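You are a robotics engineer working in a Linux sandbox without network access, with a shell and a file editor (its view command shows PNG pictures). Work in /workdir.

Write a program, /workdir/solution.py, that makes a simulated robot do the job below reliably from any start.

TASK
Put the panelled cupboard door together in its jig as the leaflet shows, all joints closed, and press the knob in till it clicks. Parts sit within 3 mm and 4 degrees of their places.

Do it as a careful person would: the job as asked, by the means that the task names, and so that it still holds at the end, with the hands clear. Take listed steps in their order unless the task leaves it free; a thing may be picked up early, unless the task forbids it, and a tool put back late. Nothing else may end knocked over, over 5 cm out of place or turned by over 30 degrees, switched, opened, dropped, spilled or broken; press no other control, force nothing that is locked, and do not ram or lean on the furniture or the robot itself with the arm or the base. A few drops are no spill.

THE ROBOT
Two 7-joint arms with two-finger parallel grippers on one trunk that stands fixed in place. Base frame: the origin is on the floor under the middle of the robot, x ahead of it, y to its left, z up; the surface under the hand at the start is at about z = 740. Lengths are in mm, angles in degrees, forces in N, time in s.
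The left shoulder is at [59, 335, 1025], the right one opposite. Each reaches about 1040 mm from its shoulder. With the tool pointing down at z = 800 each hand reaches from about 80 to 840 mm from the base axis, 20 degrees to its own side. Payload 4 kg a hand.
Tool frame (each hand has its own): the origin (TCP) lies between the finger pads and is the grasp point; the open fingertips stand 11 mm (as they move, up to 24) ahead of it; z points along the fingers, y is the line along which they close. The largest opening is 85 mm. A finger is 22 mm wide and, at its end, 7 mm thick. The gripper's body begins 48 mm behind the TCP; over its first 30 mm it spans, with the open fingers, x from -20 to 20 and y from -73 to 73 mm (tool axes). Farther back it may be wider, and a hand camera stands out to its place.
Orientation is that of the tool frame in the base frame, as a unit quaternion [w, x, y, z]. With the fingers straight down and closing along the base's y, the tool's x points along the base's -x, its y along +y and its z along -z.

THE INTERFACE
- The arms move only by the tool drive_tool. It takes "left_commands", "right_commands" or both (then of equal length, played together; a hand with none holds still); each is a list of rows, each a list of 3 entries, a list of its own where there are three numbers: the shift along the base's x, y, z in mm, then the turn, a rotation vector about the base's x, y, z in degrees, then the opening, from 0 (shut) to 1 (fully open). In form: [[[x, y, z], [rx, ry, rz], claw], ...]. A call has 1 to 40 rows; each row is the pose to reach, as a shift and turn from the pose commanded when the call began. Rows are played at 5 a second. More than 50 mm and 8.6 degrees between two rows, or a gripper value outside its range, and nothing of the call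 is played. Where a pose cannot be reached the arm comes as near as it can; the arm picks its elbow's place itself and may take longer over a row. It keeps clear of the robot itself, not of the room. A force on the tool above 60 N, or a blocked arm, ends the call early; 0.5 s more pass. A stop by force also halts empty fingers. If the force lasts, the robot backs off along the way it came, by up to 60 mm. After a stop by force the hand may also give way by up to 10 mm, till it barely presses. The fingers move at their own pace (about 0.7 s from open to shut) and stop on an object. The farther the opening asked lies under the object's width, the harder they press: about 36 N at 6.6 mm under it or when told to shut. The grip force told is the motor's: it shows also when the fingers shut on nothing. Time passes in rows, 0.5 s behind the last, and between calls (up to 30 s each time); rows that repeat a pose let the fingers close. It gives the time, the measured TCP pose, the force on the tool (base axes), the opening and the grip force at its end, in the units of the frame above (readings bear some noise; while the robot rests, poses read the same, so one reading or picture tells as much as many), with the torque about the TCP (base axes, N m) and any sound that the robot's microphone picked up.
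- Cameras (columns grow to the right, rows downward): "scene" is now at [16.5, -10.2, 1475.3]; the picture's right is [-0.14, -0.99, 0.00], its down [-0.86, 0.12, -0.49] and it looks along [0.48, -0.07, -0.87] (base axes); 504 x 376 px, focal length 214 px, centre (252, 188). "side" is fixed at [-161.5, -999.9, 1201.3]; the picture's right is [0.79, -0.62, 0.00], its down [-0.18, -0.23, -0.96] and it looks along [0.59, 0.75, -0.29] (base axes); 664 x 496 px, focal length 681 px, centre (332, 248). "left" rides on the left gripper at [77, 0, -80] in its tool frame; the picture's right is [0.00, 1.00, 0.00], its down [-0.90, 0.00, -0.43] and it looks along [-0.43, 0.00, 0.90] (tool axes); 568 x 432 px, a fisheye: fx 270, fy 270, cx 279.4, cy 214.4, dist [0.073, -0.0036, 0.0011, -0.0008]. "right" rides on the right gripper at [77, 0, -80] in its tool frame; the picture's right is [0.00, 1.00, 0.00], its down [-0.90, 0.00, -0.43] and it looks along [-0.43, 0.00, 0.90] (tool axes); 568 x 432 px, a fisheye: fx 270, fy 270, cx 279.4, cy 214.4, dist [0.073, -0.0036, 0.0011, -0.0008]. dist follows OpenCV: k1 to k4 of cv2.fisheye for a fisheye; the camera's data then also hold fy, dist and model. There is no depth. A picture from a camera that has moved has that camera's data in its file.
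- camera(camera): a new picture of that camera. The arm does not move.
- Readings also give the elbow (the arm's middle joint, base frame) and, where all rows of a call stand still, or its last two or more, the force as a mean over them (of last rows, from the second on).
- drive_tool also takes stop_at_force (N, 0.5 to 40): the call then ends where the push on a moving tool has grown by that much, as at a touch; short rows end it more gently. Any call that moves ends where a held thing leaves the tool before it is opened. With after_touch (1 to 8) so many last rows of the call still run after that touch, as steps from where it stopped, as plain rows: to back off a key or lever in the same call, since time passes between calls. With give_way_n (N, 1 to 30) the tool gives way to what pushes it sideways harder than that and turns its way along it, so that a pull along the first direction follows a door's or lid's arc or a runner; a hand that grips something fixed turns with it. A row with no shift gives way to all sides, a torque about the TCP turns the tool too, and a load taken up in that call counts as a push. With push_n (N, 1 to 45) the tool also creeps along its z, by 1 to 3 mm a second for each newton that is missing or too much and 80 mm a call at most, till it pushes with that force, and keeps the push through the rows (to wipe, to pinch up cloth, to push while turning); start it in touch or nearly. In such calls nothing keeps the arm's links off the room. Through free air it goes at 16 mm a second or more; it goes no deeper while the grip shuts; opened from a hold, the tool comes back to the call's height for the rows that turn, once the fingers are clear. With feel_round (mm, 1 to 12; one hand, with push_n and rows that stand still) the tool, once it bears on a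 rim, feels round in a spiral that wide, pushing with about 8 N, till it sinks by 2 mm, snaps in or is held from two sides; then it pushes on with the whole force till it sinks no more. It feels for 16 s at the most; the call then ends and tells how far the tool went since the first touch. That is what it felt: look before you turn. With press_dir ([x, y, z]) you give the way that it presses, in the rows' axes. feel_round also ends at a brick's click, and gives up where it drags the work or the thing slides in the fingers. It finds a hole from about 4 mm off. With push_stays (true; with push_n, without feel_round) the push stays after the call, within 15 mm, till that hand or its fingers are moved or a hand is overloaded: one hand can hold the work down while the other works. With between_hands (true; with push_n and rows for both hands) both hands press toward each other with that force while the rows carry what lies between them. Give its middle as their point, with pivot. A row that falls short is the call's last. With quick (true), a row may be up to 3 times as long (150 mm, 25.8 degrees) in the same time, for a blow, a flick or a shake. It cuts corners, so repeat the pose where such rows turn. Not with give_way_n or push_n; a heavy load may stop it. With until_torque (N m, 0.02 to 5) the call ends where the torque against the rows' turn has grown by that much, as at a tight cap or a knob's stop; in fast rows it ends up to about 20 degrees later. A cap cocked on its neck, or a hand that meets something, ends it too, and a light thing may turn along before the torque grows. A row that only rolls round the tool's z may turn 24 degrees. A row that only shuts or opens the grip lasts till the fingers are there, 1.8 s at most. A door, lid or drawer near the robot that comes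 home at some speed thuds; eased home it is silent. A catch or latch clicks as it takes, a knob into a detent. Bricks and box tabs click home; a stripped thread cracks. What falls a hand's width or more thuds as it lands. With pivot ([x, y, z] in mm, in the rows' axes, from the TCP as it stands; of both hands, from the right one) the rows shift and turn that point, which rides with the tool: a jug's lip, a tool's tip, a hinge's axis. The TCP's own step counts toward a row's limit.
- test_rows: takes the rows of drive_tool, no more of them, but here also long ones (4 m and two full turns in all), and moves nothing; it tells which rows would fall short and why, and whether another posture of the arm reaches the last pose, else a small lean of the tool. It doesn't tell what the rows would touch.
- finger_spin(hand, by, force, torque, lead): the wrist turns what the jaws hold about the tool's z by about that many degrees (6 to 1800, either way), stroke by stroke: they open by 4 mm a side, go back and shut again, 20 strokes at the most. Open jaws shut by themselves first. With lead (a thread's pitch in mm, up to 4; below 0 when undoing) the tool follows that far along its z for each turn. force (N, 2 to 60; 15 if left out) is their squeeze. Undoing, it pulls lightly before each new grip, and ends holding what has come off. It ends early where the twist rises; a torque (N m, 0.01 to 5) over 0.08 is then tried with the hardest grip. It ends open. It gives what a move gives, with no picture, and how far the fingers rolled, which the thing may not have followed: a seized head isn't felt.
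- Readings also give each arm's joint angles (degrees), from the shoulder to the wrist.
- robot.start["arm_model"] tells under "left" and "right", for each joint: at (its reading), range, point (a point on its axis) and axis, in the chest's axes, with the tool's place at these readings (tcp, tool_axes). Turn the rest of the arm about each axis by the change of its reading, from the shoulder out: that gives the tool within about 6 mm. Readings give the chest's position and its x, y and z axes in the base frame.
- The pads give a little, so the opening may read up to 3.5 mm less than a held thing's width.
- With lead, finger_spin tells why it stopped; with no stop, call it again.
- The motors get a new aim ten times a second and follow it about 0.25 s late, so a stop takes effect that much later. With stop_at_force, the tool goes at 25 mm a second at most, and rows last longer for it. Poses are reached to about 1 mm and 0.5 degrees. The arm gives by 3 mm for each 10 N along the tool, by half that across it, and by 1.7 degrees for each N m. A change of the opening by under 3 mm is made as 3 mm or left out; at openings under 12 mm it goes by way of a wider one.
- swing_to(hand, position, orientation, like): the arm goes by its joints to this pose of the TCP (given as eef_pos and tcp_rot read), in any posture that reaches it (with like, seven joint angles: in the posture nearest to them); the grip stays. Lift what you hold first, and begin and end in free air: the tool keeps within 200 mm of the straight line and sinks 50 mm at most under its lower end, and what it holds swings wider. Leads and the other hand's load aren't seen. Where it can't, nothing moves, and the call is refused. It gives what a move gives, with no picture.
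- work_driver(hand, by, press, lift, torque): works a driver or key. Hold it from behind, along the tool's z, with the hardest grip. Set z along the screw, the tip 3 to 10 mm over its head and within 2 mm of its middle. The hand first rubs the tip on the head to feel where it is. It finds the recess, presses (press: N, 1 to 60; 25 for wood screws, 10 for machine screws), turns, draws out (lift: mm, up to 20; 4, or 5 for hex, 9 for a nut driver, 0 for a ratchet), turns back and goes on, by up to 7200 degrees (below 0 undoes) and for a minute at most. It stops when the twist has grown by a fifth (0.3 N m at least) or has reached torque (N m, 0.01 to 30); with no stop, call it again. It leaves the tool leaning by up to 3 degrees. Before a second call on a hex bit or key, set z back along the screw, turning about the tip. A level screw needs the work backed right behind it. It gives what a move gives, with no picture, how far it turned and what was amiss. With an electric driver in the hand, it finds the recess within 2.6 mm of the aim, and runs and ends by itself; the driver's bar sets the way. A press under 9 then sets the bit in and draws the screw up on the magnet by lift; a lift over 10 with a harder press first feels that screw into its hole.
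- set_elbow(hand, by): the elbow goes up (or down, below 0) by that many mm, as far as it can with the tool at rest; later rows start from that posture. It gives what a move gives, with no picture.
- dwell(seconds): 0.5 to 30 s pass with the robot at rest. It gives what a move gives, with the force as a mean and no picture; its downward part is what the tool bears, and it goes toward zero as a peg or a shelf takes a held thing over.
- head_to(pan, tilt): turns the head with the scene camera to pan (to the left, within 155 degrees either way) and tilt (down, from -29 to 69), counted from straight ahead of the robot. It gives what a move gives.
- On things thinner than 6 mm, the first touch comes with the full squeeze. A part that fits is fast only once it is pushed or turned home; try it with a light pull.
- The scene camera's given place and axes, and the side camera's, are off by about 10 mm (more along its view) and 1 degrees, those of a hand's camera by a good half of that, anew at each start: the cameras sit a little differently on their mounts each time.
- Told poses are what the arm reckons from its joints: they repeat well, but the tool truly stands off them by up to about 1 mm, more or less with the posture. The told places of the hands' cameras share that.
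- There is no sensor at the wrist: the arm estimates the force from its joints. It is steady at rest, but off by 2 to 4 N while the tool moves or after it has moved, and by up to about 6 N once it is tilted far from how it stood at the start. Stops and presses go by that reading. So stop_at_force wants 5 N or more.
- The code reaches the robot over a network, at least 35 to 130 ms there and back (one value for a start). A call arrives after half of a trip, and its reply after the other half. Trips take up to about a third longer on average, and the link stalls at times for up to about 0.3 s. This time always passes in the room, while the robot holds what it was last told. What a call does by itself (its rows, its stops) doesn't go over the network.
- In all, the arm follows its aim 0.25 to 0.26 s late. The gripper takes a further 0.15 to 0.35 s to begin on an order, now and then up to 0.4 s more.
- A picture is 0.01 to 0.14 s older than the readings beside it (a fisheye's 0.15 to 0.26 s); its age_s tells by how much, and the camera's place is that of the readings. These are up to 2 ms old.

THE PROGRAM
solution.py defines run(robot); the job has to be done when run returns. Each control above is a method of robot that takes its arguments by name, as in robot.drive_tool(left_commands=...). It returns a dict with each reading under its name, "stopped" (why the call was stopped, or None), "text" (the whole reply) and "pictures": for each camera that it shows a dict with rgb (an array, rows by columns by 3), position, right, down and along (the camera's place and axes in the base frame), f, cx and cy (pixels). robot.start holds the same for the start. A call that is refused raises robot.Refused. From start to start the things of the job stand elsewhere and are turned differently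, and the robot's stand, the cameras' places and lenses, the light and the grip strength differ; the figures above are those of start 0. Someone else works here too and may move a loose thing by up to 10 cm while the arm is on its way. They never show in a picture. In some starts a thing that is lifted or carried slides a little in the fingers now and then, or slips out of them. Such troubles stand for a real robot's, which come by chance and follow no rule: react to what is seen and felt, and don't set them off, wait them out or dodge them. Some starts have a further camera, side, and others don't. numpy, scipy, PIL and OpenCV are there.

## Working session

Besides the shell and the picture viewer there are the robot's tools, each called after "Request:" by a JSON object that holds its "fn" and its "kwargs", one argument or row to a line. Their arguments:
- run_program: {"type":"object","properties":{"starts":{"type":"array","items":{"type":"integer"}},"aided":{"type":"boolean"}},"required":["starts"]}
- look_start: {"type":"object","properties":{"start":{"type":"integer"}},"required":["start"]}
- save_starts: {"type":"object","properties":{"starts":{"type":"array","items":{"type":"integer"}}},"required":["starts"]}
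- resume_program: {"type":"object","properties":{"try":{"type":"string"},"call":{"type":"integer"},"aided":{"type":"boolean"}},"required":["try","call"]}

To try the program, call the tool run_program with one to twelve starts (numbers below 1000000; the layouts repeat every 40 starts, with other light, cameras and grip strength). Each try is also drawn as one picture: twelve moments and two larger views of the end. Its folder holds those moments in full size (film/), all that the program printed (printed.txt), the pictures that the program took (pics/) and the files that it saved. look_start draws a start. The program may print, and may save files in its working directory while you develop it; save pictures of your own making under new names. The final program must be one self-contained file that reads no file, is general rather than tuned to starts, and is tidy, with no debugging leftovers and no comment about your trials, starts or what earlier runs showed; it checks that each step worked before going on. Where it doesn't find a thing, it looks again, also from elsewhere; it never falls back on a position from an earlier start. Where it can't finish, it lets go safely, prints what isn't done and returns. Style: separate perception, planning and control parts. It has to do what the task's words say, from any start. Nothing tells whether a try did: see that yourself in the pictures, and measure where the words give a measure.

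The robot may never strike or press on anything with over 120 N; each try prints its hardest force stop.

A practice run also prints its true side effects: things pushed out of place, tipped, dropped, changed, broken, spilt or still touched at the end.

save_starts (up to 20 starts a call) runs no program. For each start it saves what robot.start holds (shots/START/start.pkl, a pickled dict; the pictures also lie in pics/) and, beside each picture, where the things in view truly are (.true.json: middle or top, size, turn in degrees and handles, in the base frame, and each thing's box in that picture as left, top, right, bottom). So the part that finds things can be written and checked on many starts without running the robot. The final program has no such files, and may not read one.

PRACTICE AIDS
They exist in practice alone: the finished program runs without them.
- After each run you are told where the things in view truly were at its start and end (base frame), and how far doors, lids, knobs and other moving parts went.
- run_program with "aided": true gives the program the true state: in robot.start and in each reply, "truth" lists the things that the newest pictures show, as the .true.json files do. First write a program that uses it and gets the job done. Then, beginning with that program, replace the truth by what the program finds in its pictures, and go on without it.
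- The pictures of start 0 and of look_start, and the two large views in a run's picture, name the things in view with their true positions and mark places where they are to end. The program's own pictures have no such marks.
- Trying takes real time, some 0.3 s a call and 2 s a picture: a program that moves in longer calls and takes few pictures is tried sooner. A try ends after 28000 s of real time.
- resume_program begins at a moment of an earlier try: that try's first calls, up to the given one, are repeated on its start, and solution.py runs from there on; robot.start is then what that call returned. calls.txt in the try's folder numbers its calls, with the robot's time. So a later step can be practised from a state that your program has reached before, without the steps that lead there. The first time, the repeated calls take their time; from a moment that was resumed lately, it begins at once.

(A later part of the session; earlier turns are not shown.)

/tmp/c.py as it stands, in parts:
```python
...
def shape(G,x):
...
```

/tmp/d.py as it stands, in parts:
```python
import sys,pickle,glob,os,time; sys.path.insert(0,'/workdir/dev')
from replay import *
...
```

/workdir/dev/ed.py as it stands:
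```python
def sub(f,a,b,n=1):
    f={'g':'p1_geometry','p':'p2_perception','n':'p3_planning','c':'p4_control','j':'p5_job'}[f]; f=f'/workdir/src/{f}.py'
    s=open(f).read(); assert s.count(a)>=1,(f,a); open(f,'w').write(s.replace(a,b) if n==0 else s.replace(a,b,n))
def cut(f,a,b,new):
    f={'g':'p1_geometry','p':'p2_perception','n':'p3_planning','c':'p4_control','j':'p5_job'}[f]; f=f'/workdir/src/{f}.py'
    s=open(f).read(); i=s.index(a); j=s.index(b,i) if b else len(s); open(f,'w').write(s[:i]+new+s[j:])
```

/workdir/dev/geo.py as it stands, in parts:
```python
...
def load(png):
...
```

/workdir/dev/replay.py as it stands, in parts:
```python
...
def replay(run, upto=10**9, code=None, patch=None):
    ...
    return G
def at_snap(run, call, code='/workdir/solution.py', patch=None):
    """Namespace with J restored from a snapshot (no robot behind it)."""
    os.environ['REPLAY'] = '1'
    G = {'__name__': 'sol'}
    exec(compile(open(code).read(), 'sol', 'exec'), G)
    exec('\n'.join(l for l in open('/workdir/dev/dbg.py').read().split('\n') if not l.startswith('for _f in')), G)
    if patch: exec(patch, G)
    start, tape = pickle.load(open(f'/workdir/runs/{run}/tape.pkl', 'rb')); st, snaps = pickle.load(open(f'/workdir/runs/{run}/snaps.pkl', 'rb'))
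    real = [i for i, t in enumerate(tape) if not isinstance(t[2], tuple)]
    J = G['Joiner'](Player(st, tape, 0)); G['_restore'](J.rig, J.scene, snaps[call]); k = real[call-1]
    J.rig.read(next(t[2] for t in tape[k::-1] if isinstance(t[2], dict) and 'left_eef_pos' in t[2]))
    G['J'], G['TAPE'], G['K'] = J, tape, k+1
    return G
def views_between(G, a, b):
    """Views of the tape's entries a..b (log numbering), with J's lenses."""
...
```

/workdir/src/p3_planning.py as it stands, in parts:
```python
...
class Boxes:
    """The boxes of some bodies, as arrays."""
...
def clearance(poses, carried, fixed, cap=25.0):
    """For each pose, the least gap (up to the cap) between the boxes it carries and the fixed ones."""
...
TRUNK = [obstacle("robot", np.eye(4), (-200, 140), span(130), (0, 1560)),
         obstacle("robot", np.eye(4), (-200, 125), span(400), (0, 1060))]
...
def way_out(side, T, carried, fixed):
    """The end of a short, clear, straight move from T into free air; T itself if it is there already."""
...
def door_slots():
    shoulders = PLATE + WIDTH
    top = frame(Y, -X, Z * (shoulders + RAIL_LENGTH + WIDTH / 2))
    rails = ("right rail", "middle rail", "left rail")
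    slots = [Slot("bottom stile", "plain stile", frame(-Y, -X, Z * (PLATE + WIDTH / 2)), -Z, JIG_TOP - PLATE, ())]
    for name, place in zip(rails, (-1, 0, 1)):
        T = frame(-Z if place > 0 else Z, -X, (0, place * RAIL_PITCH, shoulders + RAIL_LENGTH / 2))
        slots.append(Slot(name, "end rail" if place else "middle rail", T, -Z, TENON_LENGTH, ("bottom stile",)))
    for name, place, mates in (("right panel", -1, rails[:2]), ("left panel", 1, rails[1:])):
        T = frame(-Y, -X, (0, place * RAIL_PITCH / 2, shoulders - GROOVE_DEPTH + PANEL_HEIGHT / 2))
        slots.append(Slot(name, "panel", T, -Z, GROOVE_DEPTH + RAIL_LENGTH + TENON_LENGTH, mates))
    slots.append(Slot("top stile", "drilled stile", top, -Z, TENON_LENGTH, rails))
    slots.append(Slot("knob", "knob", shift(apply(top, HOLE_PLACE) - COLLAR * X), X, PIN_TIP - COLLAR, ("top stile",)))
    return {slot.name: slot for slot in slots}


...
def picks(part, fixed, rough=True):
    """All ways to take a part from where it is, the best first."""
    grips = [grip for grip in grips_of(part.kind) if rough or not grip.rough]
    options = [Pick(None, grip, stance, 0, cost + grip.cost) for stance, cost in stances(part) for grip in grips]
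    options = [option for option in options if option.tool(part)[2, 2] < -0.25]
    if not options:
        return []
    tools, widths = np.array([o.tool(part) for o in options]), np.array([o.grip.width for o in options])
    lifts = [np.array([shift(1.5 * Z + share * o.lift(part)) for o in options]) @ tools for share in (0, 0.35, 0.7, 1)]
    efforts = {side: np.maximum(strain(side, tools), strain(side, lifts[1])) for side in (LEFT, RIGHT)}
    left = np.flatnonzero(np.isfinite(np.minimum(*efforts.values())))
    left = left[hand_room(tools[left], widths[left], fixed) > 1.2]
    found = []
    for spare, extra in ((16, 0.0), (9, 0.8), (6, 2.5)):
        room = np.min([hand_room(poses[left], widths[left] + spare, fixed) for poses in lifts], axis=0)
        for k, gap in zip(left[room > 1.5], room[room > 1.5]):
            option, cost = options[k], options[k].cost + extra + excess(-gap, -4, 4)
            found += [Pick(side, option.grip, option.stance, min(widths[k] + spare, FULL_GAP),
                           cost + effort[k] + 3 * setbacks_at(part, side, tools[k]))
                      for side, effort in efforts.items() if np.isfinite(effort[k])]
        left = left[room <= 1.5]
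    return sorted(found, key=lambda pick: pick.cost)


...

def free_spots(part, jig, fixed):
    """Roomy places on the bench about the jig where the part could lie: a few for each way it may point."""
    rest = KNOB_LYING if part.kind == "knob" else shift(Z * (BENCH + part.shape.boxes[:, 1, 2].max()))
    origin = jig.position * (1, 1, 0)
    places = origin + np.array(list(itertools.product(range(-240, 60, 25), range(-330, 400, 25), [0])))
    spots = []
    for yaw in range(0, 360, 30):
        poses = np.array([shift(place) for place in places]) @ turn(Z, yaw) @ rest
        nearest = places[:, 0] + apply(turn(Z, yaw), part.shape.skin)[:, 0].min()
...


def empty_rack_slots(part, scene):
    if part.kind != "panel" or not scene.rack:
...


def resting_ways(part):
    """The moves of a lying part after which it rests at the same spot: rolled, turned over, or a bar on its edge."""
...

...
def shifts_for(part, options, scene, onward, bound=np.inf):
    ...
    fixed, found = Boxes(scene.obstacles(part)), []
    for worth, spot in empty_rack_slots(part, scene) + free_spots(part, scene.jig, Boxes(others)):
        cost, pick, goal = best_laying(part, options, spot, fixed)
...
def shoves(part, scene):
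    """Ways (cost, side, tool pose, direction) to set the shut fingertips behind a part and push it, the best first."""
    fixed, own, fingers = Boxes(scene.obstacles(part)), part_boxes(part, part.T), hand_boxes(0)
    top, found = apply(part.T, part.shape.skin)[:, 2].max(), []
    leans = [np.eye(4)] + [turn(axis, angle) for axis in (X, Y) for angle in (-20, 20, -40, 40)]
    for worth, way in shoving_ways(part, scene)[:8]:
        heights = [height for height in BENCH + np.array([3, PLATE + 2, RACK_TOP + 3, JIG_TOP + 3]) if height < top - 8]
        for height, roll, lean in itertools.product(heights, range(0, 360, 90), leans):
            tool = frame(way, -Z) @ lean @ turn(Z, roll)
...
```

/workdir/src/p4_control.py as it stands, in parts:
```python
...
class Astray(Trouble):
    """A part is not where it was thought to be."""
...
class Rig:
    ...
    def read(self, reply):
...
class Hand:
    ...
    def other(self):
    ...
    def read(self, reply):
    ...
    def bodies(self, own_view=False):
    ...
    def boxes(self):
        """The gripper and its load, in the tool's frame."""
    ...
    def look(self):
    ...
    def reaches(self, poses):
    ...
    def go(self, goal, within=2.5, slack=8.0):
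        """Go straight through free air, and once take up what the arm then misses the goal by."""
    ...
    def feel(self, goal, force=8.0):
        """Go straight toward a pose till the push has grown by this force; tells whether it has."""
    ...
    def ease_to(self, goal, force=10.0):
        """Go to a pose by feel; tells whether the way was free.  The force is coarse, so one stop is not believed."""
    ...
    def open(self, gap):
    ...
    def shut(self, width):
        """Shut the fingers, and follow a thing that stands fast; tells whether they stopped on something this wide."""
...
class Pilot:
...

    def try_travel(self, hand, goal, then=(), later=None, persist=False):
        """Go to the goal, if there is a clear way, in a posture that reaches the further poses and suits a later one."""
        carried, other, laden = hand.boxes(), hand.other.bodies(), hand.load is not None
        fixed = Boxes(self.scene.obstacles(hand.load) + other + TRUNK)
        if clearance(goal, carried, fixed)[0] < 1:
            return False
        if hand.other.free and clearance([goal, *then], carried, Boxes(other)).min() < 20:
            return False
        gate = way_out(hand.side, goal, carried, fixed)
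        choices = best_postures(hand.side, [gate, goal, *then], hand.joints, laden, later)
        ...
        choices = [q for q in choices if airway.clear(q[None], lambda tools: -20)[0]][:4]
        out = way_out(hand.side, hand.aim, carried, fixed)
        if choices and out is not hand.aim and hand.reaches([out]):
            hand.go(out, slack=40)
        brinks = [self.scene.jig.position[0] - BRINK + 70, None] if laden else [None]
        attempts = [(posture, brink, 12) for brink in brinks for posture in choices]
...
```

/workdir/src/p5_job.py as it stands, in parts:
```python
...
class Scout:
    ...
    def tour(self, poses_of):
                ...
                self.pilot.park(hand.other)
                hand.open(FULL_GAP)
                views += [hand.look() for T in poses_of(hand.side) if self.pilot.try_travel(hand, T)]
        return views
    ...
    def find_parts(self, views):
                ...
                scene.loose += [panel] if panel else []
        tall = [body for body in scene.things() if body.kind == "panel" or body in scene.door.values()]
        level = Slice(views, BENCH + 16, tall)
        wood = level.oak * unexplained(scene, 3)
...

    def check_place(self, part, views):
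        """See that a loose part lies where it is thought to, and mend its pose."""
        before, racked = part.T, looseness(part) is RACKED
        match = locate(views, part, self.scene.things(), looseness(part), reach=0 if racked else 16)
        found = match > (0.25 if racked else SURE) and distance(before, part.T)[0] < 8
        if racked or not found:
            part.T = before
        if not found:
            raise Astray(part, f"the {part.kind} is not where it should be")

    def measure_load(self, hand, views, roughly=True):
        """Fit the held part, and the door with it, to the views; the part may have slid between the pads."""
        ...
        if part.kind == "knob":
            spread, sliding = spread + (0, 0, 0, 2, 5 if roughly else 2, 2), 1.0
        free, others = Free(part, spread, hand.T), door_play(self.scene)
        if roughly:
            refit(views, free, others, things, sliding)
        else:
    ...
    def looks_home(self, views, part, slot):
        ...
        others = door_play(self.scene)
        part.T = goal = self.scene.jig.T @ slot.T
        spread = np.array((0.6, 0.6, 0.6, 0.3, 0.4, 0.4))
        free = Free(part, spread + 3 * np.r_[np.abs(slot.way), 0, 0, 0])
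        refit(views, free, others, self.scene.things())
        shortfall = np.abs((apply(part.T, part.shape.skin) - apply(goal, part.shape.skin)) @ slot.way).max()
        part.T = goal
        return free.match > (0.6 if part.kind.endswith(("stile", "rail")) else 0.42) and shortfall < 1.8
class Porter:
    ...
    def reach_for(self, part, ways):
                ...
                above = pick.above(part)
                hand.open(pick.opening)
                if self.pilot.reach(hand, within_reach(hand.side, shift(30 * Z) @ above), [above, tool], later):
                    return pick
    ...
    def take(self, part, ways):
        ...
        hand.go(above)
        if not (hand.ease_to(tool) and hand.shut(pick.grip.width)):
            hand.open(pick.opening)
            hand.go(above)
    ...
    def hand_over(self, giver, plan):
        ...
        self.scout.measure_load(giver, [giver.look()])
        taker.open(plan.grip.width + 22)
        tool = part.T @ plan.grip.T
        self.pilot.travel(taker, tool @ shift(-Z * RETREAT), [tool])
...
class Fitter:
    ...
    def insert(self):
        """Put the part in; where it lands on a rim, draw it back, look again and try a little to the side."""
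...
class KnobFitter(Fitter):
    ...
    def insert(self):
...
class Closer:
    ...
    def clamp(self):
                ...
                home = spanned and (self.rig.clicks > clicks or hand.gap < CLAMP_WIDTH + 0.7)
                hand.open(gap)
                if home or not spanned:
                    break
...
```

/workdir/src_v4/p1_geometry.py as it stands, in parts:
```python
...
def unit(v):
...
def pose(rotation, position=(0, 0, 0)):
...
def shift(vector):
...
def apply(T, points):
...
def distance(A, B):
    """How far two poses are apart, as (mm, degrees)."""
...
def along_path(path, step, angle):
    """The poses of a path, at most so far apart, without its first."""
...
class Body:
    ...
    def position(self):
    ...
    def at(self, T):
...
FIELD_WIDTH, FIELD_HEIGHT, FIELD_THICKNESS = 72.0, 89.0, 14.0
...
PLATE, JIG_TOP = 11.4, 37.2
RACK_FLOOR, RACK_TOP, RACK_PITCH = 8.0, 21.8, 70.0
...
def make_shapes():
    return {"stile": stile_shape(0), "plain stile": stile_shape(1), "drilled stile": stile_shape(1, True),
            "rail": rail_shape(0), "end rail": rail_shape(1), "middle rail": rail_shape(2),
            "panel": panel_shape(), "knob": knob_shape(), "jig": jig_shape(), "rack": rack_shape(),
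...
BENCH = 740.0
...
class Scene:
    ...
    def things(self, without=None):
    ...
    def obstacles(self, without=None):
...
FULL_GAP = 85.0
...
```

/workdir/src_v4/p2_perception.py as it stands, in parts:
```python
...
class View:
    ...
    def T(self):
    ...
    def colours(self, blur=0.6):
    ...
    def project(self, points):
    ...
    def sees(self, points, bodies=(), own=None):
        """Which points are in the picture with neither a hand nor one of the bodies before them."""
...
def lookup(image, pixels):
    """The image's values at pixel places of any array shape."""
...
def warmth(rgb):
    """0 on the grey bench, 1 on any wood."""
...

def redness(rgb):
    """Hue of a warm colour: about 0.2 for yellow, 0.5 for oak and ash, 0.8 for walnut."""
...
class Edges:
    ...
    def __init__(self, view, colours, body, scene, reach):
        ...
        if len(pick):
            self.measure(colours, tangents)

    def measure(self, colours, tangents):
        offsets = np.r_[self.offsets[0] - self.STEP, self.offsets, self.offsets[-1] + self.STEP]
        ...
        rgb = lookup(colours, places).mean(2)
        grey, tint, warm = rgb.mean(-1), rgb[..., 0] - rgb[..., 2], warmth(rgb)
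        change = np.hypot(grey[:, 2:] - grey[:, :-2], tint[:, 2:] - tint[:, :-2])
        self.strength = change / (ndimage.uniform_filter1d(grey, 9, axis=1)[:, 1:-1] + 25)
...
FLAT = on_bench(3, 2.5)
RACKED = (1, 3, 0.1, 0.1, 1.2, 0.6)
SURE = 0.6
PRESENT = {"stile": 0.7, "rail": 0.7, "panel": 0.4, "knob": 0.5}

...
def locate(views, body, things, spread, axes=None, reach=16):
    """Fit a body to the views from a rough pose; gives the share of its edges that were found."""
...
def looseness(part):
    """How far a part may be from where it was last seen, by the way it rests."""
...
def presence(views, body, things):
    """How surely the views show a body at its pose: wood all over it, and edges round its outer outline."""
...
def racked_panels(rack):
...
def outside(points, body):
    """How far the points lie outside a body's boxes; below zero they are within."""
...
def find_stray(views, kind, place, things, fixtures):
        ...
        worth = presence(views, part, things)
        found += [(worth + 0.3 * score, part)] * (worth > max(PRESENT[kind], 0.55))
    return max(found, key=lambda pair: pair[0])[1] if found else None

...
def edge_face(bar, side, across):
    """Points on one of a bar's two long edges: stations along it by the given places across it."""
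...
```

```bash
cd /workdir; cat > /tmp/e.py <<'E'
import sys; sys.path.insert(0,'/workdir/dev')
from ed import *
sub('p','''            self.measure(colours, tangents)

    def measure(self, colours, tangents):''','''            self.measure(colours, tangents, PALE if body.kind == "panel" else 1.0)

    def measure(self, colours, tangents, full_warmth):''')
sub('p','''rgb[..., 0] - rgb[..., 2], warmth(rgb)
''','''rgb[..., 0] - rgb[..., 2], np.minimum(warmth(rgb) / full_warmth, 1)
''')
sub('p','''def redness(rgb):''','''PALE = 0.4  # the warmth of ash in full light


def redness(rgb):''')
sub('p','''        found += [(worth + 0.3 * score, part)] * (worth > max(PRESENT[kind], 0.55))
''','''        apart = all(outside(apply(part.T, shape.core), body).min() > -3 for body in things)
        found += [(worth + 0.3 * score, part)] * (apart and worth > max(PRESENT[kind], 0.6))
''')
sub('j','''        tall = [body for body in scene.things() if body.kind == "panel" or body in scene.door.values()]
''','''        tall = [body for body in scene.things() if body.kind in ("panel", "shelf") or body in scene.door.values()]
''')
E
python /tmp/e.py; python dev/build.py; cat > /tmp/pp.py <<'E'
import sys,re,pickle; sys.path.insert(0,'/workdir/dev')
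from replay import *
# for each take_stock in a run: racked presence vs truth
for R in sys.argv[1:]:
    L=open(f'/workdir/runs/{R}/log.txt').read().split('\n')
    snaps=[(int(l[1:l.index(']')]),int(l.split()[-1])) for l in L if re.match(r'\[ *\d+\]   snap',l)]
    stocks=sorted({int(l[1:l.index(']')]) for l in L if '  clutter' in l})
    done=0
    for e in stocks:
        prev=[s for s in snaps if s[0]<e]
        if not prev: continue
        a,k=prev[-1]
        G=at_snap(R,k); globals().update(G); sc=J.scene
        if not sc.rack or 'right panel' in sc.door and 'left panel' in sc.door: continue
        V=views_between(G,a,min(e,a+30))
        if not V: continue
        tr=[x for n in range(a,e) if isinstance(TAPE[n][2],dict) for x in TAPE[n][2].get('truth',[]) if 'panel' in x['name']]
        tr={(tuple(x['centre']),x['tilt']) for x in tr if x['centre'][2]<835}
        if len(sc.door)<4 and done: continue
        done+=1
        sc.loose=[p for p in sc.loose if p.kind!='panel']; out=[]
        for p in racked_panels(sc.rack)[::-1]:
            gs=[(p.at(p.T@shift(al*X)),abs(al)/400) for al in (0,-14,14,-28,28)]
            for g,_ in gs: locate(V,g,sc.things(),RACKED)
            w,b=max(((presence(V,g,sc.things())-h,g) for g,h in gs),key=lambda x:x[0])
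            t=any(abs(c[0]-p.position[0])<4 and abs(c[2]-808)<3 and abs(ti-90)<4 for c,ti in tr)
            out.append('%s %.2f'%('YES' if t else 'no ',w))
            if t: sc.loose.append(b)
        print(R,a,len(V),out,sorted(tr)[:2],flush=True)
        if done>3: break
E
(python /tmp/pp.py 022_start6{2,3,4,5,6,7} > /tmp/a.txt & python /tmp/pp.py 022_start{68,69,70,71,72,73} > /tmp/b.txt; wait); cut -c1-150 /tmp/a.txt /tmp/b.txt; python /tmp/d.py 022_start66 384 384 443 779 -364 0 | tail -2
```

```text
2972 lines
022_start62 66 5 ['YES 0.66', 'YES 0.70'] [((663.0, -215.0, 808.0), 90), ((733.0, -215.0, 808.0), 90)]
022_start62 824 6 ['YES 0.87', 'YES 0.85'] [((663.0, -233.0, 808.0), 90), ((733.0, -215.0, 808.0), 90)]
022_start62 877 8 ['YES 0.74', 'no  0.31'] [((696.0, -215.0, 810.0), 55), ((735.0, -215.0, 808.0), 88)]
022_start68 51 6 ['YES 0.58', 'YES 0.74'] [((563.0, -265.0, 808.0), 90), ((633.0, -265.0, 808.0), 90)]
022_start69 88 9 ['YES 0.78', 'YES 0.84'] [((613.0, -265.0, 808.0), 90), ((683.0, -265.0, 808.0), 90)]
022_start69 561 6 ['YES 0.86', 'YES 0.87'] [((613.0, -265.0, 808.0), 90), ((683.0, -247.0, 808.0), 90)]
022_start70 53 5 ['YES 0.55', 'YES 0.50'] [((613.0, -315.0, 808.0), 90), ((683.0, -315.0, 808.0), 90)]
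022_start71 49 4 ['YES 0.25', 'YES 0.46'] [((563.0, -315.0, 808.0), 90), ((633.0, -315.0, 808.0), 90)]
022_start71 599 7 ['YES 0.83', 'YES 0.89'] [((563.0, -315.0, 808.0), 90), ((633.0, -301.0, 808.0), 90)]
022_start71 646 7 ['YES 0.84', 'YES 0.89'] [((563.0, -324.0, 808.0), 90), ((633.0, -301.0, 808.0), 90)]
[0.8, 0.79] 0.3 1.02 0.79 0.87 [ 777.02 -367.48  771.08] [-0.   -0.01 -1.  ]
[0.81, 0.79] 0.3 1.01 0.79 0.87 [ 777.02 -367.47  771.11] [-0.   -0.01 -1.  ]bash:  8428 Killed                     python /tmp/pp.py 022_start{68,69,70,71,72,73} > /tmp/b.txt
```

```bash
cd /workdir; free -g | head -2; python - <<'E'
s=open('/workdir/dev/replay.py').read()
s=s.replace("start, tape = pickle.load(open(f'/workdir/runs/{run}/tape.pkl', 'rb')); st,","start, tape = _tape(run); st,")
s=s.replace("def at_snap(","import functools\n@functools.lru_cache(maxsize=1)\ndef _tape(run): return pickle.load(open(f'/workdir/runs/{run}/tape.pkl', 'rb'))\ndef at_snap(")
open('/workdir/dev/replay.py','w').write(s)
s=open('/tmp/pp.py').read().replace("if len(sc.door)<4 and done: continue","if len(sc.door)<4: continue").replace("done>3","done>2")
open('/tmp/pp.py','w').write(s)
E
for r in 63 64 66 67 72 73; do python /tmp/pp.py 022_start$r | cut -c1-150; done
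```

```text
               total        used        free      shared  buff/cache   available
Mem:               3           0           3           0           0           3
022_start63 437 6 ['no  0.10', 'no  0.56'] [((547.0, -271.0, 823.0), 90)]
022_start63 486 8 ['no  0.04', 'no  0.31'] [((563.0, -288.0, 770.0), 0)]
022_start63 547 9 ['no  0.04', 'no  0.24'] [((563.0, -288.0, 770.0), 0)]
022_start64 475 6 ['no  0.03', 'no  0.40'] [((484.0, -251.0, 755.0), 169)]
022_start66 339 7 ['YES 0.94', 'no  0.25'] [((782.0, -364.0, 808.0), 92)]
022_start66 384 8 ['no  0.07', 'no  0.24'] [((778.0, -367.0, 770.0), 0)]
022_start66 506 9 ['no  0.08', 'no  0.22'] [((778.0, -367.0, 770.0), 0)]
022_start67 535 6 ['no  0.02', 'YES 0.92'] [((662.0, -365.0, 808.0), 92), ((680.0, -332.0, 823.0), 101)]
022_start67 667 7 ['no  0.01', 'no  0.41'] [((616.0, -331.0, 762.0), 163)]
022_start67 739 8 ['no  0.02', 'no  0.24'] [((573.0, -333.0, 747.0), 180)]
022_start72 426 6 ['no  0.18', 'YES 0.74'] [((613.0, -265.0, 808.0), 90)]
022_start72 473 9 ['no  0.13', 'YES 0.91'] [((613.0, -265.0, 808.0), 90)]
022_start72 510 9 ['no  0.10', 'YES 0.93'] [((613.0, -265.0, 808.0), 90)]
022_start73 344 6 ['no  0.06', 'YES 0.92'] [((563.0, -215.0, 808.0), 90), ((583.0, -162.0, 831.0), 90)]
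022_start73 418 9 ['no  0.09', 'YES 0.92'] [((563.0, -215.0, 808.0), 90), ((583.0, -162.0, 831.0), 90)]
022_start73 480 7 ['no  0.06', 'YES 0.95'] [((563.0, -215.0, 808.0), 90), ((583.0, -162.0, 831.0), 90)]
```

```bash
cd /workdir; cat > /tmp/e.py <<'E'
import sys; sys.path.insert(0,'/workdir/dev')
from ed import *
sub('p','"panel": 0.4, "knob": 0.5}','"panel": 0.6, "knob": 0.6}')
sub('p','(apart and worth > max(PRESENT[kind], 0.6))','(apart and worth > PRESENT[kind])')
cut('n','def empty_rack_slots','def resting_ways','')
sub('n','empty_rack_slots(part, scene) + free_spots','free_spots')
sub('n','min(widths[k] + spare, FULL_GAP),','min(widths[k] + spare, FULL_GAP - 3),')
sub('n','''        heights = [height for height in BENCH + np.array([3, PLATE + 2, RACK_TOP + 3, JIG_TOP + 3]) if height < top - 8]
        for height,''','''        for height,''')
sub('n','''    top, found = apply(part.T, part.shape.skin)[:, 2].max(), []
''','''    top, found = apply(part.T, part.shape.skin)[:, 2].max(), []
    heights = [height for height in BENCH + np.array([3, PLATE + 2, RACK_TOP + 3, JIG_TOP + 3]) if height < top - 8]
    if part.kind == "knob" and part.T[2, 0] > 0.9:
        heights = [top - 9]
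''')
sub('n','''and push it, the best first."""
''','''and push it, the best first.

    A knob that stands on its head is pushed by its pin, so that it falls over.
    """
''')
cut('j','''        before, racked = part.T, looseness(part) is RACKED''','''    def measure_load''','''        before, racked = part.T, looseness(part) is RACKED
        match = locate(views, part, self.scene.things(), looseness(part), reach=0 if racked else 16)
        found = match > (0.3 if racked else 0.5 if part.kind == "panel" else SURE) and distance(before, part.T)[0] < leeway
        if not found or part.kind == "panel" and looseness(part) is not FLAT:
            part.T = before
        if not found:
            raise Astray(part, f"the {part.kind} is not where it should be")

''')
sub('j','''    def check_place(self, part, views):
        """See that a loose part lies where it is thought to, and mend its pose."""''','''    def check_place(self, part, views, leeway=8.0):
        """See that a loose part lies where it is thought to, and mend its pose where one view can."""''')
sub('j','''        part.T = goal
        self.scout.check_place(part, [hand.look()])''','''        part.T = goal
        self.scout.check_place(part, [hand.look()], 18)''')
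sub('j','''        if not (hand.ease_to(tool) and hand.shut(pick.grip.width)):
''','''        arrived = hand.ease_to(tool)
        if arrived and pick.grip.width == FIELD_WIDTH:
            hand.feel(hand.aim @ shift(12 * Z), 6)
        if not (arrived and hand.shut(pick.grip.width)):
''')
sub('j','''            spread, sliding = spread + (0, 0, 0, 2, 5 if roughly else 2, 2), 1.0
''','''            spread, sliding = spread + (0, 0, 0, 2, 5 if roughly else 2, 2), 1.0
        elif hand.grip.width == FIELD_WIDTH:
            spread, sliding = spread + (0, 0, 0, 1, 0, 0), np.array((1, 0.1, 0.3, 1, 1, 0.1))
''')
E
python /tmp/e.py; python dev/build.py; python /tmp/k2.py 025_start66 405 panel 2>&1 | tail -12
```

```text
2974 lines
Traceback (most recent call last):
  File "/tmp/k2.py", line 3, in <module>
    G=at_snap(sys.argv[1],int(sys.argv[2])); globals().update(G)
  File "/workdir/dev/replay.py", line 41, in at_snap
    J = G['Joiner'](Player(st, tape, 0)); G['_restore'](J.rig, J.scene, snaps[call]); k = real[call-1]
                                                                                          ~~~~^^^^^^^^
IndexError: list index out of range
```

```bash
cd /workdir; sed -n '403,407p' runs/025_start66/calls.txt | cut -c1-120; python dev/build.py resume=025_start66:405
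```

```text
403 684.3 s drive_tool
404 685.4 s dwell
405 685.4 s camera
406 698.0 s swing_to
407 700.8 s swing_to
2974 lines
```

Request:
{"fn": "resume_program", "kwargs": {
  "try": "025_start66",
  "call": 405,
  "aided": true
}}

```text
start 66: the program ran to its end; ended at 2742 s after 1102 calls; force stops 0; side effects: pd panel on the floor; picture: runs/026_start66/film.png
truly, at the start (base frame, mm): plain oak stile middle [665.0, 241.0, 750.0], turned 9.0 degrees; drilled oak stile middle [654.0, 152.0, 750.0], turned 1.0 degrees; oak end rail middle [572.0, -122.0, 750.0], turned -89.0 degrees; oak end rail middle [587.0, -361.0, 750.0], turned -66.0 degrees; oak double grooved rail middle [547.0, -260.0, 750.0], turned 108.0 degrees; raised ash panel middle [713.0, -365.0, 808.0], turned -90.0 degrees; raised ash panel middle [783.0, -365.0, 808.0], turned -90.0 degrees; turned walnut knob middle [485.0, -32.0, 751.0], turned 92.0 degrees
truly, at the end (base frame, mm): plain oak stile middle [718.0, -89.0, 770.0], turned -90.0 degrees; drilled oak stile middle [654.0, 152.0, 750.0], turned 1.0 degrees; oak end rail middle [718.0, 56.0, 845.0], turned -90.0 degrees; oak end rail middle [718.0, -232.0, 845.0], turned 90.0 degrees; oak double grooved rail middle [718.0, -89.0, 843.0], turned -90.0 degrees; raised ash panel middle [718.0, -22.0, 842.0], turned -90.0 degrees; raised ash panel middle [608.0, -1030.0, 7.0], turned 78.0 degrees; turned walnut knob middle [485.0, -32.0, 751.0], turned 92.0 degrees; yellow duster middle [673.0, -547.0, 765.0], its own corners [[550.0, -604.0, 761.0], [502.0, -538.0, 761.0], [798.0, -487.0, 774.0], [845.0, -559.0, 761.0]], 37% lying open; polished walnut board middle [673.0, -547.0, 750.0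], turned -90.0 degrees
Looking again, since the right hand did not get through (it fell short).
Looking again, since the panel is not where it should be.
Looking again, since no panel can be found.
Looking again, since no panel can be found.
Looking again, since no panel can be found.
Looking again, since no panel can be found.
Looking again, since no panel can be found.
Giving up, since no panel can be found.
Not done: right panel, top stile, knob.
```

```bash
cd /workdir; grep -v "post" runs/026_start66/log.txt | head -40 | cut -c1-210; python /tmp/t2.py 026_start66 "range(8,40)" | cut -c1-210
```

```text
[  0]   snap 405
[  0] INSTALL right panel 7.7
[  0] TAKE panel [ 520.42 -196.88  747.94] 1 cost 5.7 toolz [-0.  0. -1.] w 72 open 82 
[  6]   place [ 2.    0.14 -0.  ] [-0.    0.    0.13] match 0.71 175
[  8]   feel left (10.0,) False went [ -0.7   0.1 -34.3] left [ 0.38 -0.06  0.48] F [-0.5  0.6 -0.3]
[  9]   feel left (6,) True went [ 0.3 -0.4 -3.7] left [ 0.04  0.35 -7.82] F [1.1 2.2 2.5]
[ 10]   shut left 72.0 72.0 [1.  0.5 5.7]
[ 11]   feel left (12,) False went [-1.   1.2  7.6] left [ 0.57 -0.56  0.4 ] F [ 1.9  0.9 -2.4]
[ 12]   taken option 0 gap 72.0 [ 41.  73. -35.  30.  34.  82. 122.]
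[ 12] HANDOVER [568.17   0.   910.  ] [0.5  0.87 0.  ] [ 0.    0.   18.74] [ -9.96 -40.86   0.  ]
[ 16]   load 1 moved(tool) [ 0.74 -0.06  1.04] [ 0.27  0.28 -0.09] match 0.77 0.80 125 err [0.29 0.3  0.44] cam [0.4] rest [0.99, 1.0, 0.0, 0.0, 1.0, 0.0]
[ 26]   load 2 moved(tool) [ 0.28 -0.12 -0.  ] [ 0.   -0.31 -0.03] match 0.79 0.81 304 err [0.25 0.25 0.24] cam [0.8, 0.8] rest [0.94, 0.82, 0.0, 1.0, 0.92, 1.0]
[ 28]   feel right (10.0,) False went [-15.1  27.7 -26.8] left [ 0.63 -0.58  0.22] F [-2.1  0.1 -2.2]
[ 29]   shut right 14.0 14.0 [-2.1  0.1 -2. ]
[ 40]   load 2 moved(tool) [ 0.61  0.35 -0.47] [ 0.07 -0.35 -0.14] match 0.86 0.86 288 err [0.29 0.24 0.19] cam [0.8, 1.1] rest [0.92, 0.9, 0.95, 0.96, 0.0, 0.91]
[ 44]   load 2 moved(tool) [ 0.25 -0.05 -0.06] [ 0.1  -0.    0.25] match 0.81 0.83 295 err [0.27 0.23 0.18] cam [0.7, 1.2] rest [0.9, 0.91, 0.97, 0.96, 0.0, 0.9]
[ 47]   feel right (8,) True went [  -0.1   -0.3 -136.9] left [ 0.12  0.27 -5.87] F [-1.1  0.4 -0.5]
[ 47]   short -0.13
[ 48]   feel right (18,) False went [0.5 0.1 0. ] left [-0.38  0.17 -8.87] F [-3.8 -1.1 11. ]
[ 48]   short -0.13
[ 53]   looks_home False [ 0.34 -0.44 -5.83 -0.05  0.05  0.03] 0.87 125
[ 53] PUSH right panel
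[ 58]   approach right [ 718.16 -165.54  927.32] [ 0.    0.71 -0.71] [-1.  0.  0.]
[ 59]   feel right (10,) True went [  1.4  -3.7 -43.5] left [  -1.54    4.06 -111.48] F [-2.1  1.  -1.7]
[ 60]   feel right (20,) True went [  3.6 -13.3 -19.4] left [ -5.14  17.36 -92.08] F [-1.8  0.7 -1.4]
[ 61] TROUBLE the right hand did not get through (it fell short) (last fit 0.87 125)
[ 61]   snap 466
[ 80]   SOUND thud
[104]   no way right [ 691. -253.  941.] [ 624. -164.  931.] [ 0.48  0.05 -0.88]
[143]     presence panel [701. -36. 847.] 0.67
[143]     presence panel [695. -39. 842.] 0.34
[143]     presence panel [697. -40. 835.] 0.44
[143]     presence panel [698. -42. 843.] 0.33
[143]     presence panel [704. -54. 837.] 0.56
[143]     presence panel [701. -37. 845.] 0.69
[143]     presence panel [699. -36. 847.] 0.52
[143] STRAY panel [ 718.17 -156.18] (array([700.91, -36.6 , 845.47]), array([-0.01,  1.  ,  0.01]))
[143]   stock drilled stile [653.27 151.82 750.  ] [ 1.    0.02 -0.  ] [-0.02  1.    0.  ]
[143]   stock knob [479.06 -40.24 753.79] [ 0.51  0.82 -0.25] [-0.85  0.53  0.04]
[143]   stock panel [700.91 -36.6  845.47] [ 0.02  1.   -0.01] [-0.01  0.01  1.  ]
8 drive l 9x [  0.   0. -34.] -> [ 522.1 -196.7  766.2] q [ 41.  75. -35.  33.  34.  78. 122.] F [-0.  1. -0.] gap 82.4  
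9 drive l 3x [ -0.   0. -12.] -> [ 522.4 -197.1  762.5] q [ 41.  75. -35.  33.  34.  78. 122.] F [1. 2. 2.] gap 82.4 stopped in row 3 (left hand): the force on the tool changed  
10 drive l 5x [0. 0. 0.] -> [ 522.9 -197.4  766.4] q [ 41.  75. -35.  33.  34.  78. 122.] F [1. 0. 6.] gap 72.0  
11 drive l 3x [ 0.   0.  11.9] -> [ 521.9 -196.2  774. ] q [ 40.  74. -35.  34.  34.  78. 121.] F [ 2.  1. -2.] gap 72.0  
12 drive l 2x [ 0.  -0.  26.3] -> [ 522.4 -196.9  800. ] q [ 41.  73. -35.  30.  34.  82. 122.] F [ 0.  1. -0.] gap 72.0  
13 swing l [614.  -66.8 877.8] like [ 24.  50. -38.  86.  79.  49.  85.] -> [614.5 -66.6 877.8] q [ 24.  50. -38.  85.  79.  49.  85.] F [ 1.  1. -0.] gap 72.0  
14 swing l [557.1   6.4 923.4] like [  8.  32. -38. 117. 118.  24.  66.] -> [556.9   6.6 923.2] q [  8.  33. -38. 117. 119.  24.  66.] F [1. 0. 1.] gap 72.0  
15 dwell
16 camera left
17 drive r 4x [0. 0. 0.] -> [ 399.6 -479.7 1050.1] q [-71.  19. -62.  94.  17.  78. 141.] F [-0.  0. -1.] gap 36.0  
18 swing r [ 483.9 -410.8 1060.3] like [-54.  29. -52.  79.   6.  84.  70.] -> [ 483.4 -410.8 1060.5] q [-53.  28. -50.  79.   4.  83.  71.] F [-1.  1. -1.] gap 36.0  
19 swing r [ 557.5 -325.3 1059.1] like [-37.  40. -42.  64.  -6.  90.  -1.] -> [ 557.9 -325.2 1059. ] q [-35.  39. -39.  64.  -7.  90.   0.] F [-2.  0. -2.] gap 36.0  
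20 swing r [ 609.8 -218.1 1041.7] like [-20.  51. -32.  49. -17.  96. -72.] -> [ 609.7 -217.8 1041.8] q [-20.  51. -32.  49. -18.  96. -72.] F [-2. -0. -1.] gap 36.0  
21 swing r [ 626.5  -93.7 1005. ] like [  -3.   61.  -22.   35.  -28.  102. -143.] -> [ 626.4  -93.5 1005.5] q [  -3.   62.  -20.   34.  -30.  102. -142.] F [-3.  0. -2.] gap 36.0  
22 test_rows every row is in reach
23 drive r 2x [-18.1  33.7 -32.2] -> [608.1 -60.1 973.3] q [  -1.   60.  -20.   45.  -30.   93. -139.] F [-2.  2. -1.] gap 36.0  
24 dwell
25 camera left
26 camera right
27 drive r 1x [-5.8 10.2 -9.5] -> [602.6 -50.1 963.9] q [  -1.   59.  -20.   48.  -30.   91. -138.] F [-2.  1. -2.] gap 36.0  
28 drive r 10x [-14.4  26.8 -25.9] -> [587.5 -22.4 937.1] q [   1.   59.  -21.   53.  -30.   84. -137.] F [-2.  0. -2.] gap 36.0  
29 drive r 5x [0. 0. 0.] -> [587.6 -22.5 937. ] q [   1.   59.  -21.   54.  -30.   84. -137.] F [-2.  0. -2.] gap 14.0  
30 drive l 4x [0. 0. 0.] -> [557.    6.5 923.2] q [  8.  33. -38. 116. 119.  24.  66.] F [-2. -0.  1.] gap 85.2  
31 drive l 3x [-33.9  19.5  38.7] -> [523.   26.  962.2] q [  7.  23. -37. 121. 110.  19.  70.] F [0. 1. 2.] gap 85.2  
32 swing r [ 700.6 -166.  1057.7] like [  -1.   53.  -23.   27.   -6.   97. -103.] -> [ 700.3 -165.8 1058. ] q [  -2.   53.  -23.   27.   -5.   97. -103.] F [-2.  1. -1.] gap 14.0  
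33 test_rows every row is in reach
34 drive r 1x [ 17.7   0.  -17.7] -> [ 718.3 -165.4 1040.8] q [  -0.   58.  -22.   20.   -5.   99. -102.] F [-1.  1. -1.] gap 14.0  
35 dwell
36 camera right
37 swing l [585.9 -53.9 966.2] like [ 15.  33. -33. 110. 125.  23. 104.] -> [586.3 -53.6 965.9] q [ 15.  33. -32. 110. 125.  23. 104.] F [-2.  1.  1.] gap 85.2  
38 swing l [ 635.9 -139.   958.1] like [ 23.  43. -29.  98. 139.  27. 138.] -> [ 635.8 -139.2  957.8] q [ 23.  43. -28.  98. 141.  26. 136.] F [ 0. -1.  1.] gap 85.2  
39 dwell
```

```bash
cd /workdir; python /tmp/t2.py 026_start66 "range(54,82)" | cut -c1-190; python /tmp/v.py 026_start66 50 95
```

```text
54 drive r 4x [0. 0. 0.] -> [ 719.6 -186.7  923.3] q [ -5.  58. -23.  42.  -4.  79. -96.] F [-1.  1. -2.] gap 6.4  
55 test_rows every row is in reach
56 drive r 4x [  0.1 -32.2  73.2] -> [ 719.5 -218.6  996.4] q [ -6.  57. -22.  31.  -5.  92. -96.] F [-0.  0. -1.] gap 6.4  
57 swing r [ 718.2 -165.5 1073.3] like [ -9.  56. -22.  29. -26.  93. -95.] -> [ 718.3 -165.9 1073.3] q [-10.  57. -24.  29. -25.  93. -95.] F [-2.  0. -2.] gap 6.4  
58 test_rows every row is in reach
59 drive r 39x [   0.    0. -155.] -> [ 719.7 -169.6 1029.8] q [-12.  57. -24.  38. -26.  86. -90.] F [-2.  1. -2.] gap 6.4 stopped in row 14 (right hand): the force on the tool change 
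60 drive r 28x [   0.     0.  -111.5] -> [ 723.3 -182.9 1010.4] q [-14.  57. -23.  41. -26.  83. -87.] F [-2.  1. -1.] gap 6.4 stopped in row 9 (right hand): the force on the tool changed 
61 drive r 3x [ 0.   0.  62.9] -> [ 722.6 -182.3 1072.1] q [-12.  56. -23.  31. -26.  92. -93.] F [-2.  1. -2.] gap 6.4  
62 swing r [ 668.2 -290.5 1090.5] like [-27.  46. -33.  47. -16.  88. -35.] -> [ 668.6 -290.3 1090.2] q [-27.  46. -33.  47. -16.  88. -34.] F [-2.  2. -2.] gap 6.4  
63 swing r [ 586.  -366.6 1094.1] like [-42.  36. -44.  63.  -6.  84.  24.] -> [ 585.7 -366.6 1094. ] q [-42.  36. -43.  63.  -6.  84.  24.] F [-2.  1. -2.] gap 6.4  
64 swing r [ 491.4 -421.3 1079.9] like [-58.  26. -54.  80.   5.  81.  82.] -> [ 491.5 -421.5 1080.4] q [-58.  26. -54.  80.   5.  81.  82.] F [-2.  0. -2.] gap 6.4  
65 swing r [ 400. -480. 1050.] like [-73.  16. -64.  96.  15.  77. 141.] -> [ 400.  -480.  1049.3] q [-71.  19. -63.  94.  17.  78. 140.] F [-0.  0. -1.] gap 6.4  
66 swing l [ 691.2  322.6 1024.1] like [-13.  31. -41.  96.  78.  50. 142.] -> [ 691.5  322.5 1024.4] q [-12.  30. -38.  96.  77.  49. 142.] F [2. 0. 3.] gap 85.2  
67 swing l [ 449.8  402.5 1030. ] like [-50.  19. -54.  94.  16.  75. 148.] -> [ 449.8  402.3 1030.2] q [-48.  20. -52.  93.  16.  74. 149.] F [ 1.  1. -1.] gap 85.2  
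68 dwell
69 camera left
70 swing l [ 696.5  362.5 1006.4] like [-12.  46. -25.  47.  19.  85. 149.] -> [ 696.9  362.4 1006.1] q [-13.  47. -27.  46.  20.  85. 148.] F [ 0. -1.  0.] gap 85.2  
71 dwell
72 camera left
73 swing l [ 684.9   92.5 1011.3] like [ 14.  46. -25.  47.  25.  80. 122.] -> [ 685.2   91.5 1011.6] q [ 14.  47. -24.  46.  24.  80. 123.] F [ 4. -1. -0.] gap 85.2  
74 dwell
75 camera left
76 swing l [ 439.8  122.5 1030. ] like [ -2.  23. -45.  87.  17.  77. 110.] -> [ 439.   122.7 1030.2] q [ -1.  24. -44.  87.  17.  76. 111.] F [ 2. -2.  1.] gap 85.2  
77 dwell
78 camera left
79 swing l [ 400.  480. 1050.] like [-73.  16. -64.  96.  15.  77. 141.] -> [ 399.8  480.6 1049.7] q [-70.  18. -61.  94.  16.  78. 142.] F [ 1. -0.  1.] gap 85.2  
80 drive r 4x [0. 0. 0.] -> [ 400.  -479.7 1049.5] q [-71.  19. -63.  94.  17.  77. 141.] F [-1.  1. -0.] gap 85.2  thud
81 swing r [ 449.8 -402.5 1030. ] like [-50.  19. -54.  94.  16.  75. 148.] -> [ 449.7 -402.3 1030.2] q [-50.  21. -54.  93.  17.  75. 148.] F [-1. -0. -1.] gap 85.2  
```

View /tmp/o.png

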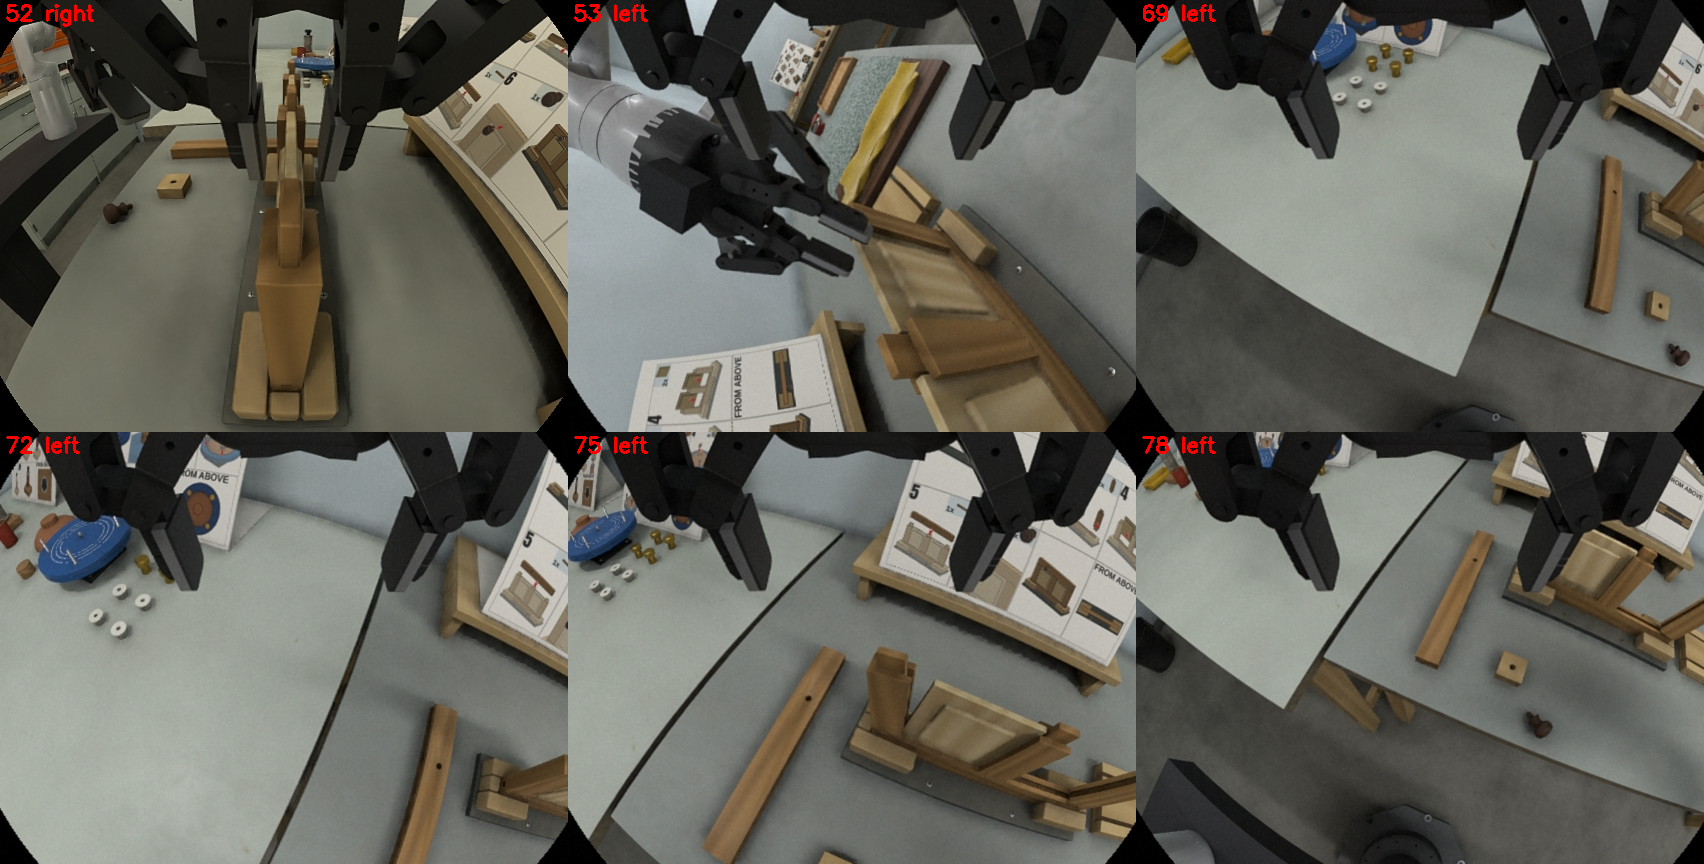

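```bash
cd /workdir; cat > /tmp/e.py <<'E'
import sys; sys.path.insert(0,'/workdir/dev')
from ed import *
sub('j','''        shortfall = np.abs((apply(part.T, part.shape.skin) - apply(goal, part.shape.skin)) @ slot.way).max()
''','''        shortfall = ((apply(goal, part.shape.skin) - apply(part.T, part.shape.skin)) @ slot.way).max()
''')
sub('c','''        carried, other, laden = hand.boxes(), hand.other.bodies(), hand.load is not None
        fixed = Boxes(self.scene.obstacles(hand.load) + other + TRUNK)
        if clearance(goal, carried, fixed)[0] < 1:
            return False
        if hand.other.free and clearance([goal, *then], carried, Boxes(other)).min() < 20:
            return False
''','''        carried, fixed, laden = hand.boxes(), self.round_about(hand), hand.load is not None
        if clearance(goal, carried, fixed)[0] < 1:
            return False
        if hand.other.free and clearance(along_path([goal, goal, *then], 25, 15), carried, Boxes(hand.other.bodies())).min() < 20:
            return False
''')
sub('c','''        out = way_out(hand.side, hand.aim, carried, fixed)
        if choices and out is not hand.aim and hand.reaches([out]):
            hand.go(out, slack=40)
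''','''        if choices:
            self.step_out(hand)
''')
sub('c','''    def try_travel(self''','''    def round_about(self, hand):
        return Boxes(self.scene.obstacles(hand.load) + hand.other.bodies() + TRUNK)

    def step_out(self, hand):
        out = way_out(hand.side, hand.aim, hand.boxes(), self.round_about(hand))
        if out is not hand.aim and hand.reaches([out]):
            hand.go(out, slack=40)

    def set_gap(self, hand, gap):
        """Change an empty hand's opening, out in free air."""
        if abs(gap - hand.gap) >= 3:
            self.step_out(hand)
        hand.open(gap)

    def try_travel(self''')
sub('c','''                hand.open(gap)
                if self.reach''','''                self.set_gap(hand, gap)
                if self.reach''')
sub('c','''            hand.open(FULL_GAP)
            if self.try_travel''','''            self.set_gap(hand, FULL_GAP)
            if self.try_travel''')
sub('j','''                hand.open(FULL_GAP)
                views +=''','''                self.pilot.set_gap(hand, FULL_GAP)
                views +=''')
sub('j','''                hand.open(pick.opening)
                if self.pilot.reach''','''                self.pilot.set_gap(hand, pick.opening)
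                if self.pilot.reach''')
sub('j','''        taker.open(plan.grip.width + 22)
        tool = part.T''','''        self.pilot.set_gap(taker, plan.grip.width + 22)
        tool = part.T''')
E
python /tmp/e.py; grep -n "^def along_path" -A16 src/p1_geometry.py; python dev/build.py
cat > /tmp/g.py <<'E'
import sys,re,pickle; sys.path.insert(0,'/workdir/dev')
from replay import *
R=sys.argv[1]
L=open(f'/workdir/runs/{R}/log.txt').read().split('\n')
e=[int(l[1:l.index(']')]) for l in L if '  clutter' in l][0]
k=[int(l.split()[-1]) for l in L if re.match(r'\[ *\d+\]   snap',l) and int(l[1:l.index(']')])>=e][0]
G=at_snap(R,k); globals().update(G); sc=J.scene; V=views_between(G,0,e); out=[]
tr={tuple(x['centre']):x['name'] for n in range(e) if isinstance(TAPE[n][2],dict) for x in TAPE[n][2].get('truth',[]) if 'rail' in x['name']}
across=np.arange(-8,8.1,0.5)
for bar in sc.loose:
    if bar.family not in('rail','stile'): continue
    locate(V,bar,sc.things(),looseness(bar),reach=0)
    name=[n for c,n in tr.items() if np.linalg.norm(bar.position-c)<10]
    ok=not name or ('double' in name[0])==(bar.kind=='middle rail')
    for side in (1,-1):
        pts=edge_face(bar,side,across)
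        for i,v in enumerate(V):
            px=v.project(pts); al,ov=unit(np.gradient(px[:,16],axis=0)),px[:,-1]-px[:,0]
            tall=np.abs(ov[:,0]*al[:,1]-ov[:,1]*al[:,0])
            good=(tall>8)&v.sees(pts[:,::8].reshape(-1,3),sc.things(),bar).reshape(len(pts),-1).all(1)
            if good.sum()>=6:
                sh=np.log(lookup(v.colours(0.4),px[good]).mean((0,2))+6); s=unit(v.T[:3,3]-pts[good].mean((0,1)))
                truth=('double' in name[0]) if not ok and 'double' in name[0] else None if not ok else (side>0 or bar.kind=='middle rail')
                out.append((R,bar.kind,side,i,truth,tall[good].mean(),good.sum(),np.degrees(np.arctan2(s[2],s@(side*bar.T[:3,1]))),sh))
pickle.dump(out,open(f'/tmp/gr_{R}.pkl','wb'))
E
ls -d runs/021_* runs/022_* runs/020_* | sed 's/runs\///' | xargs -P1 -n1 python /tmp/g.py 2>&1 | tail -5; ls /tmp/gr_* | wc -l
```

```text
90:def along_path(path, step, angle):
91-    """The poses of a path, at most so far apart, without its first."""
92-    pieces = []
93-    for A, B in zip(path, path[1:]):
94-        length, swing = distance(A, B)
95-        count = max(1, int(np.ceil(max(length / step, swing / angle))))
96-        pieces.append(between(A, B, np.arange(1, count + 1) / count))
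97-    return np.concatenate(pieces)
98-
99-
100-class Solid:
101-    """A convex piece of a thing."""
102-
103-    def __init__(self, vertices, material="wood"):
104-        self.vertices, self.material = np.asarray(vertices, float), material
105-        self.hull = ConvexHull(self.vertices)
106-        self.planes = np.unique(self.hull.equations.round(6), axis=0)
2986 lines
Traceback (most recent call last):
  File "/tmp/g.py", line 5, in <module>
    e=[int(l[1:l.index(']')]) for l in L if '  clutter' in l][0]
      ~~~~~~~~~~~~~~~~~~~~~~~~~~~~~~~~~~~~~~~~~~~~~~~~~~~~~~~^^^
IndexError: list index out of range
28
```

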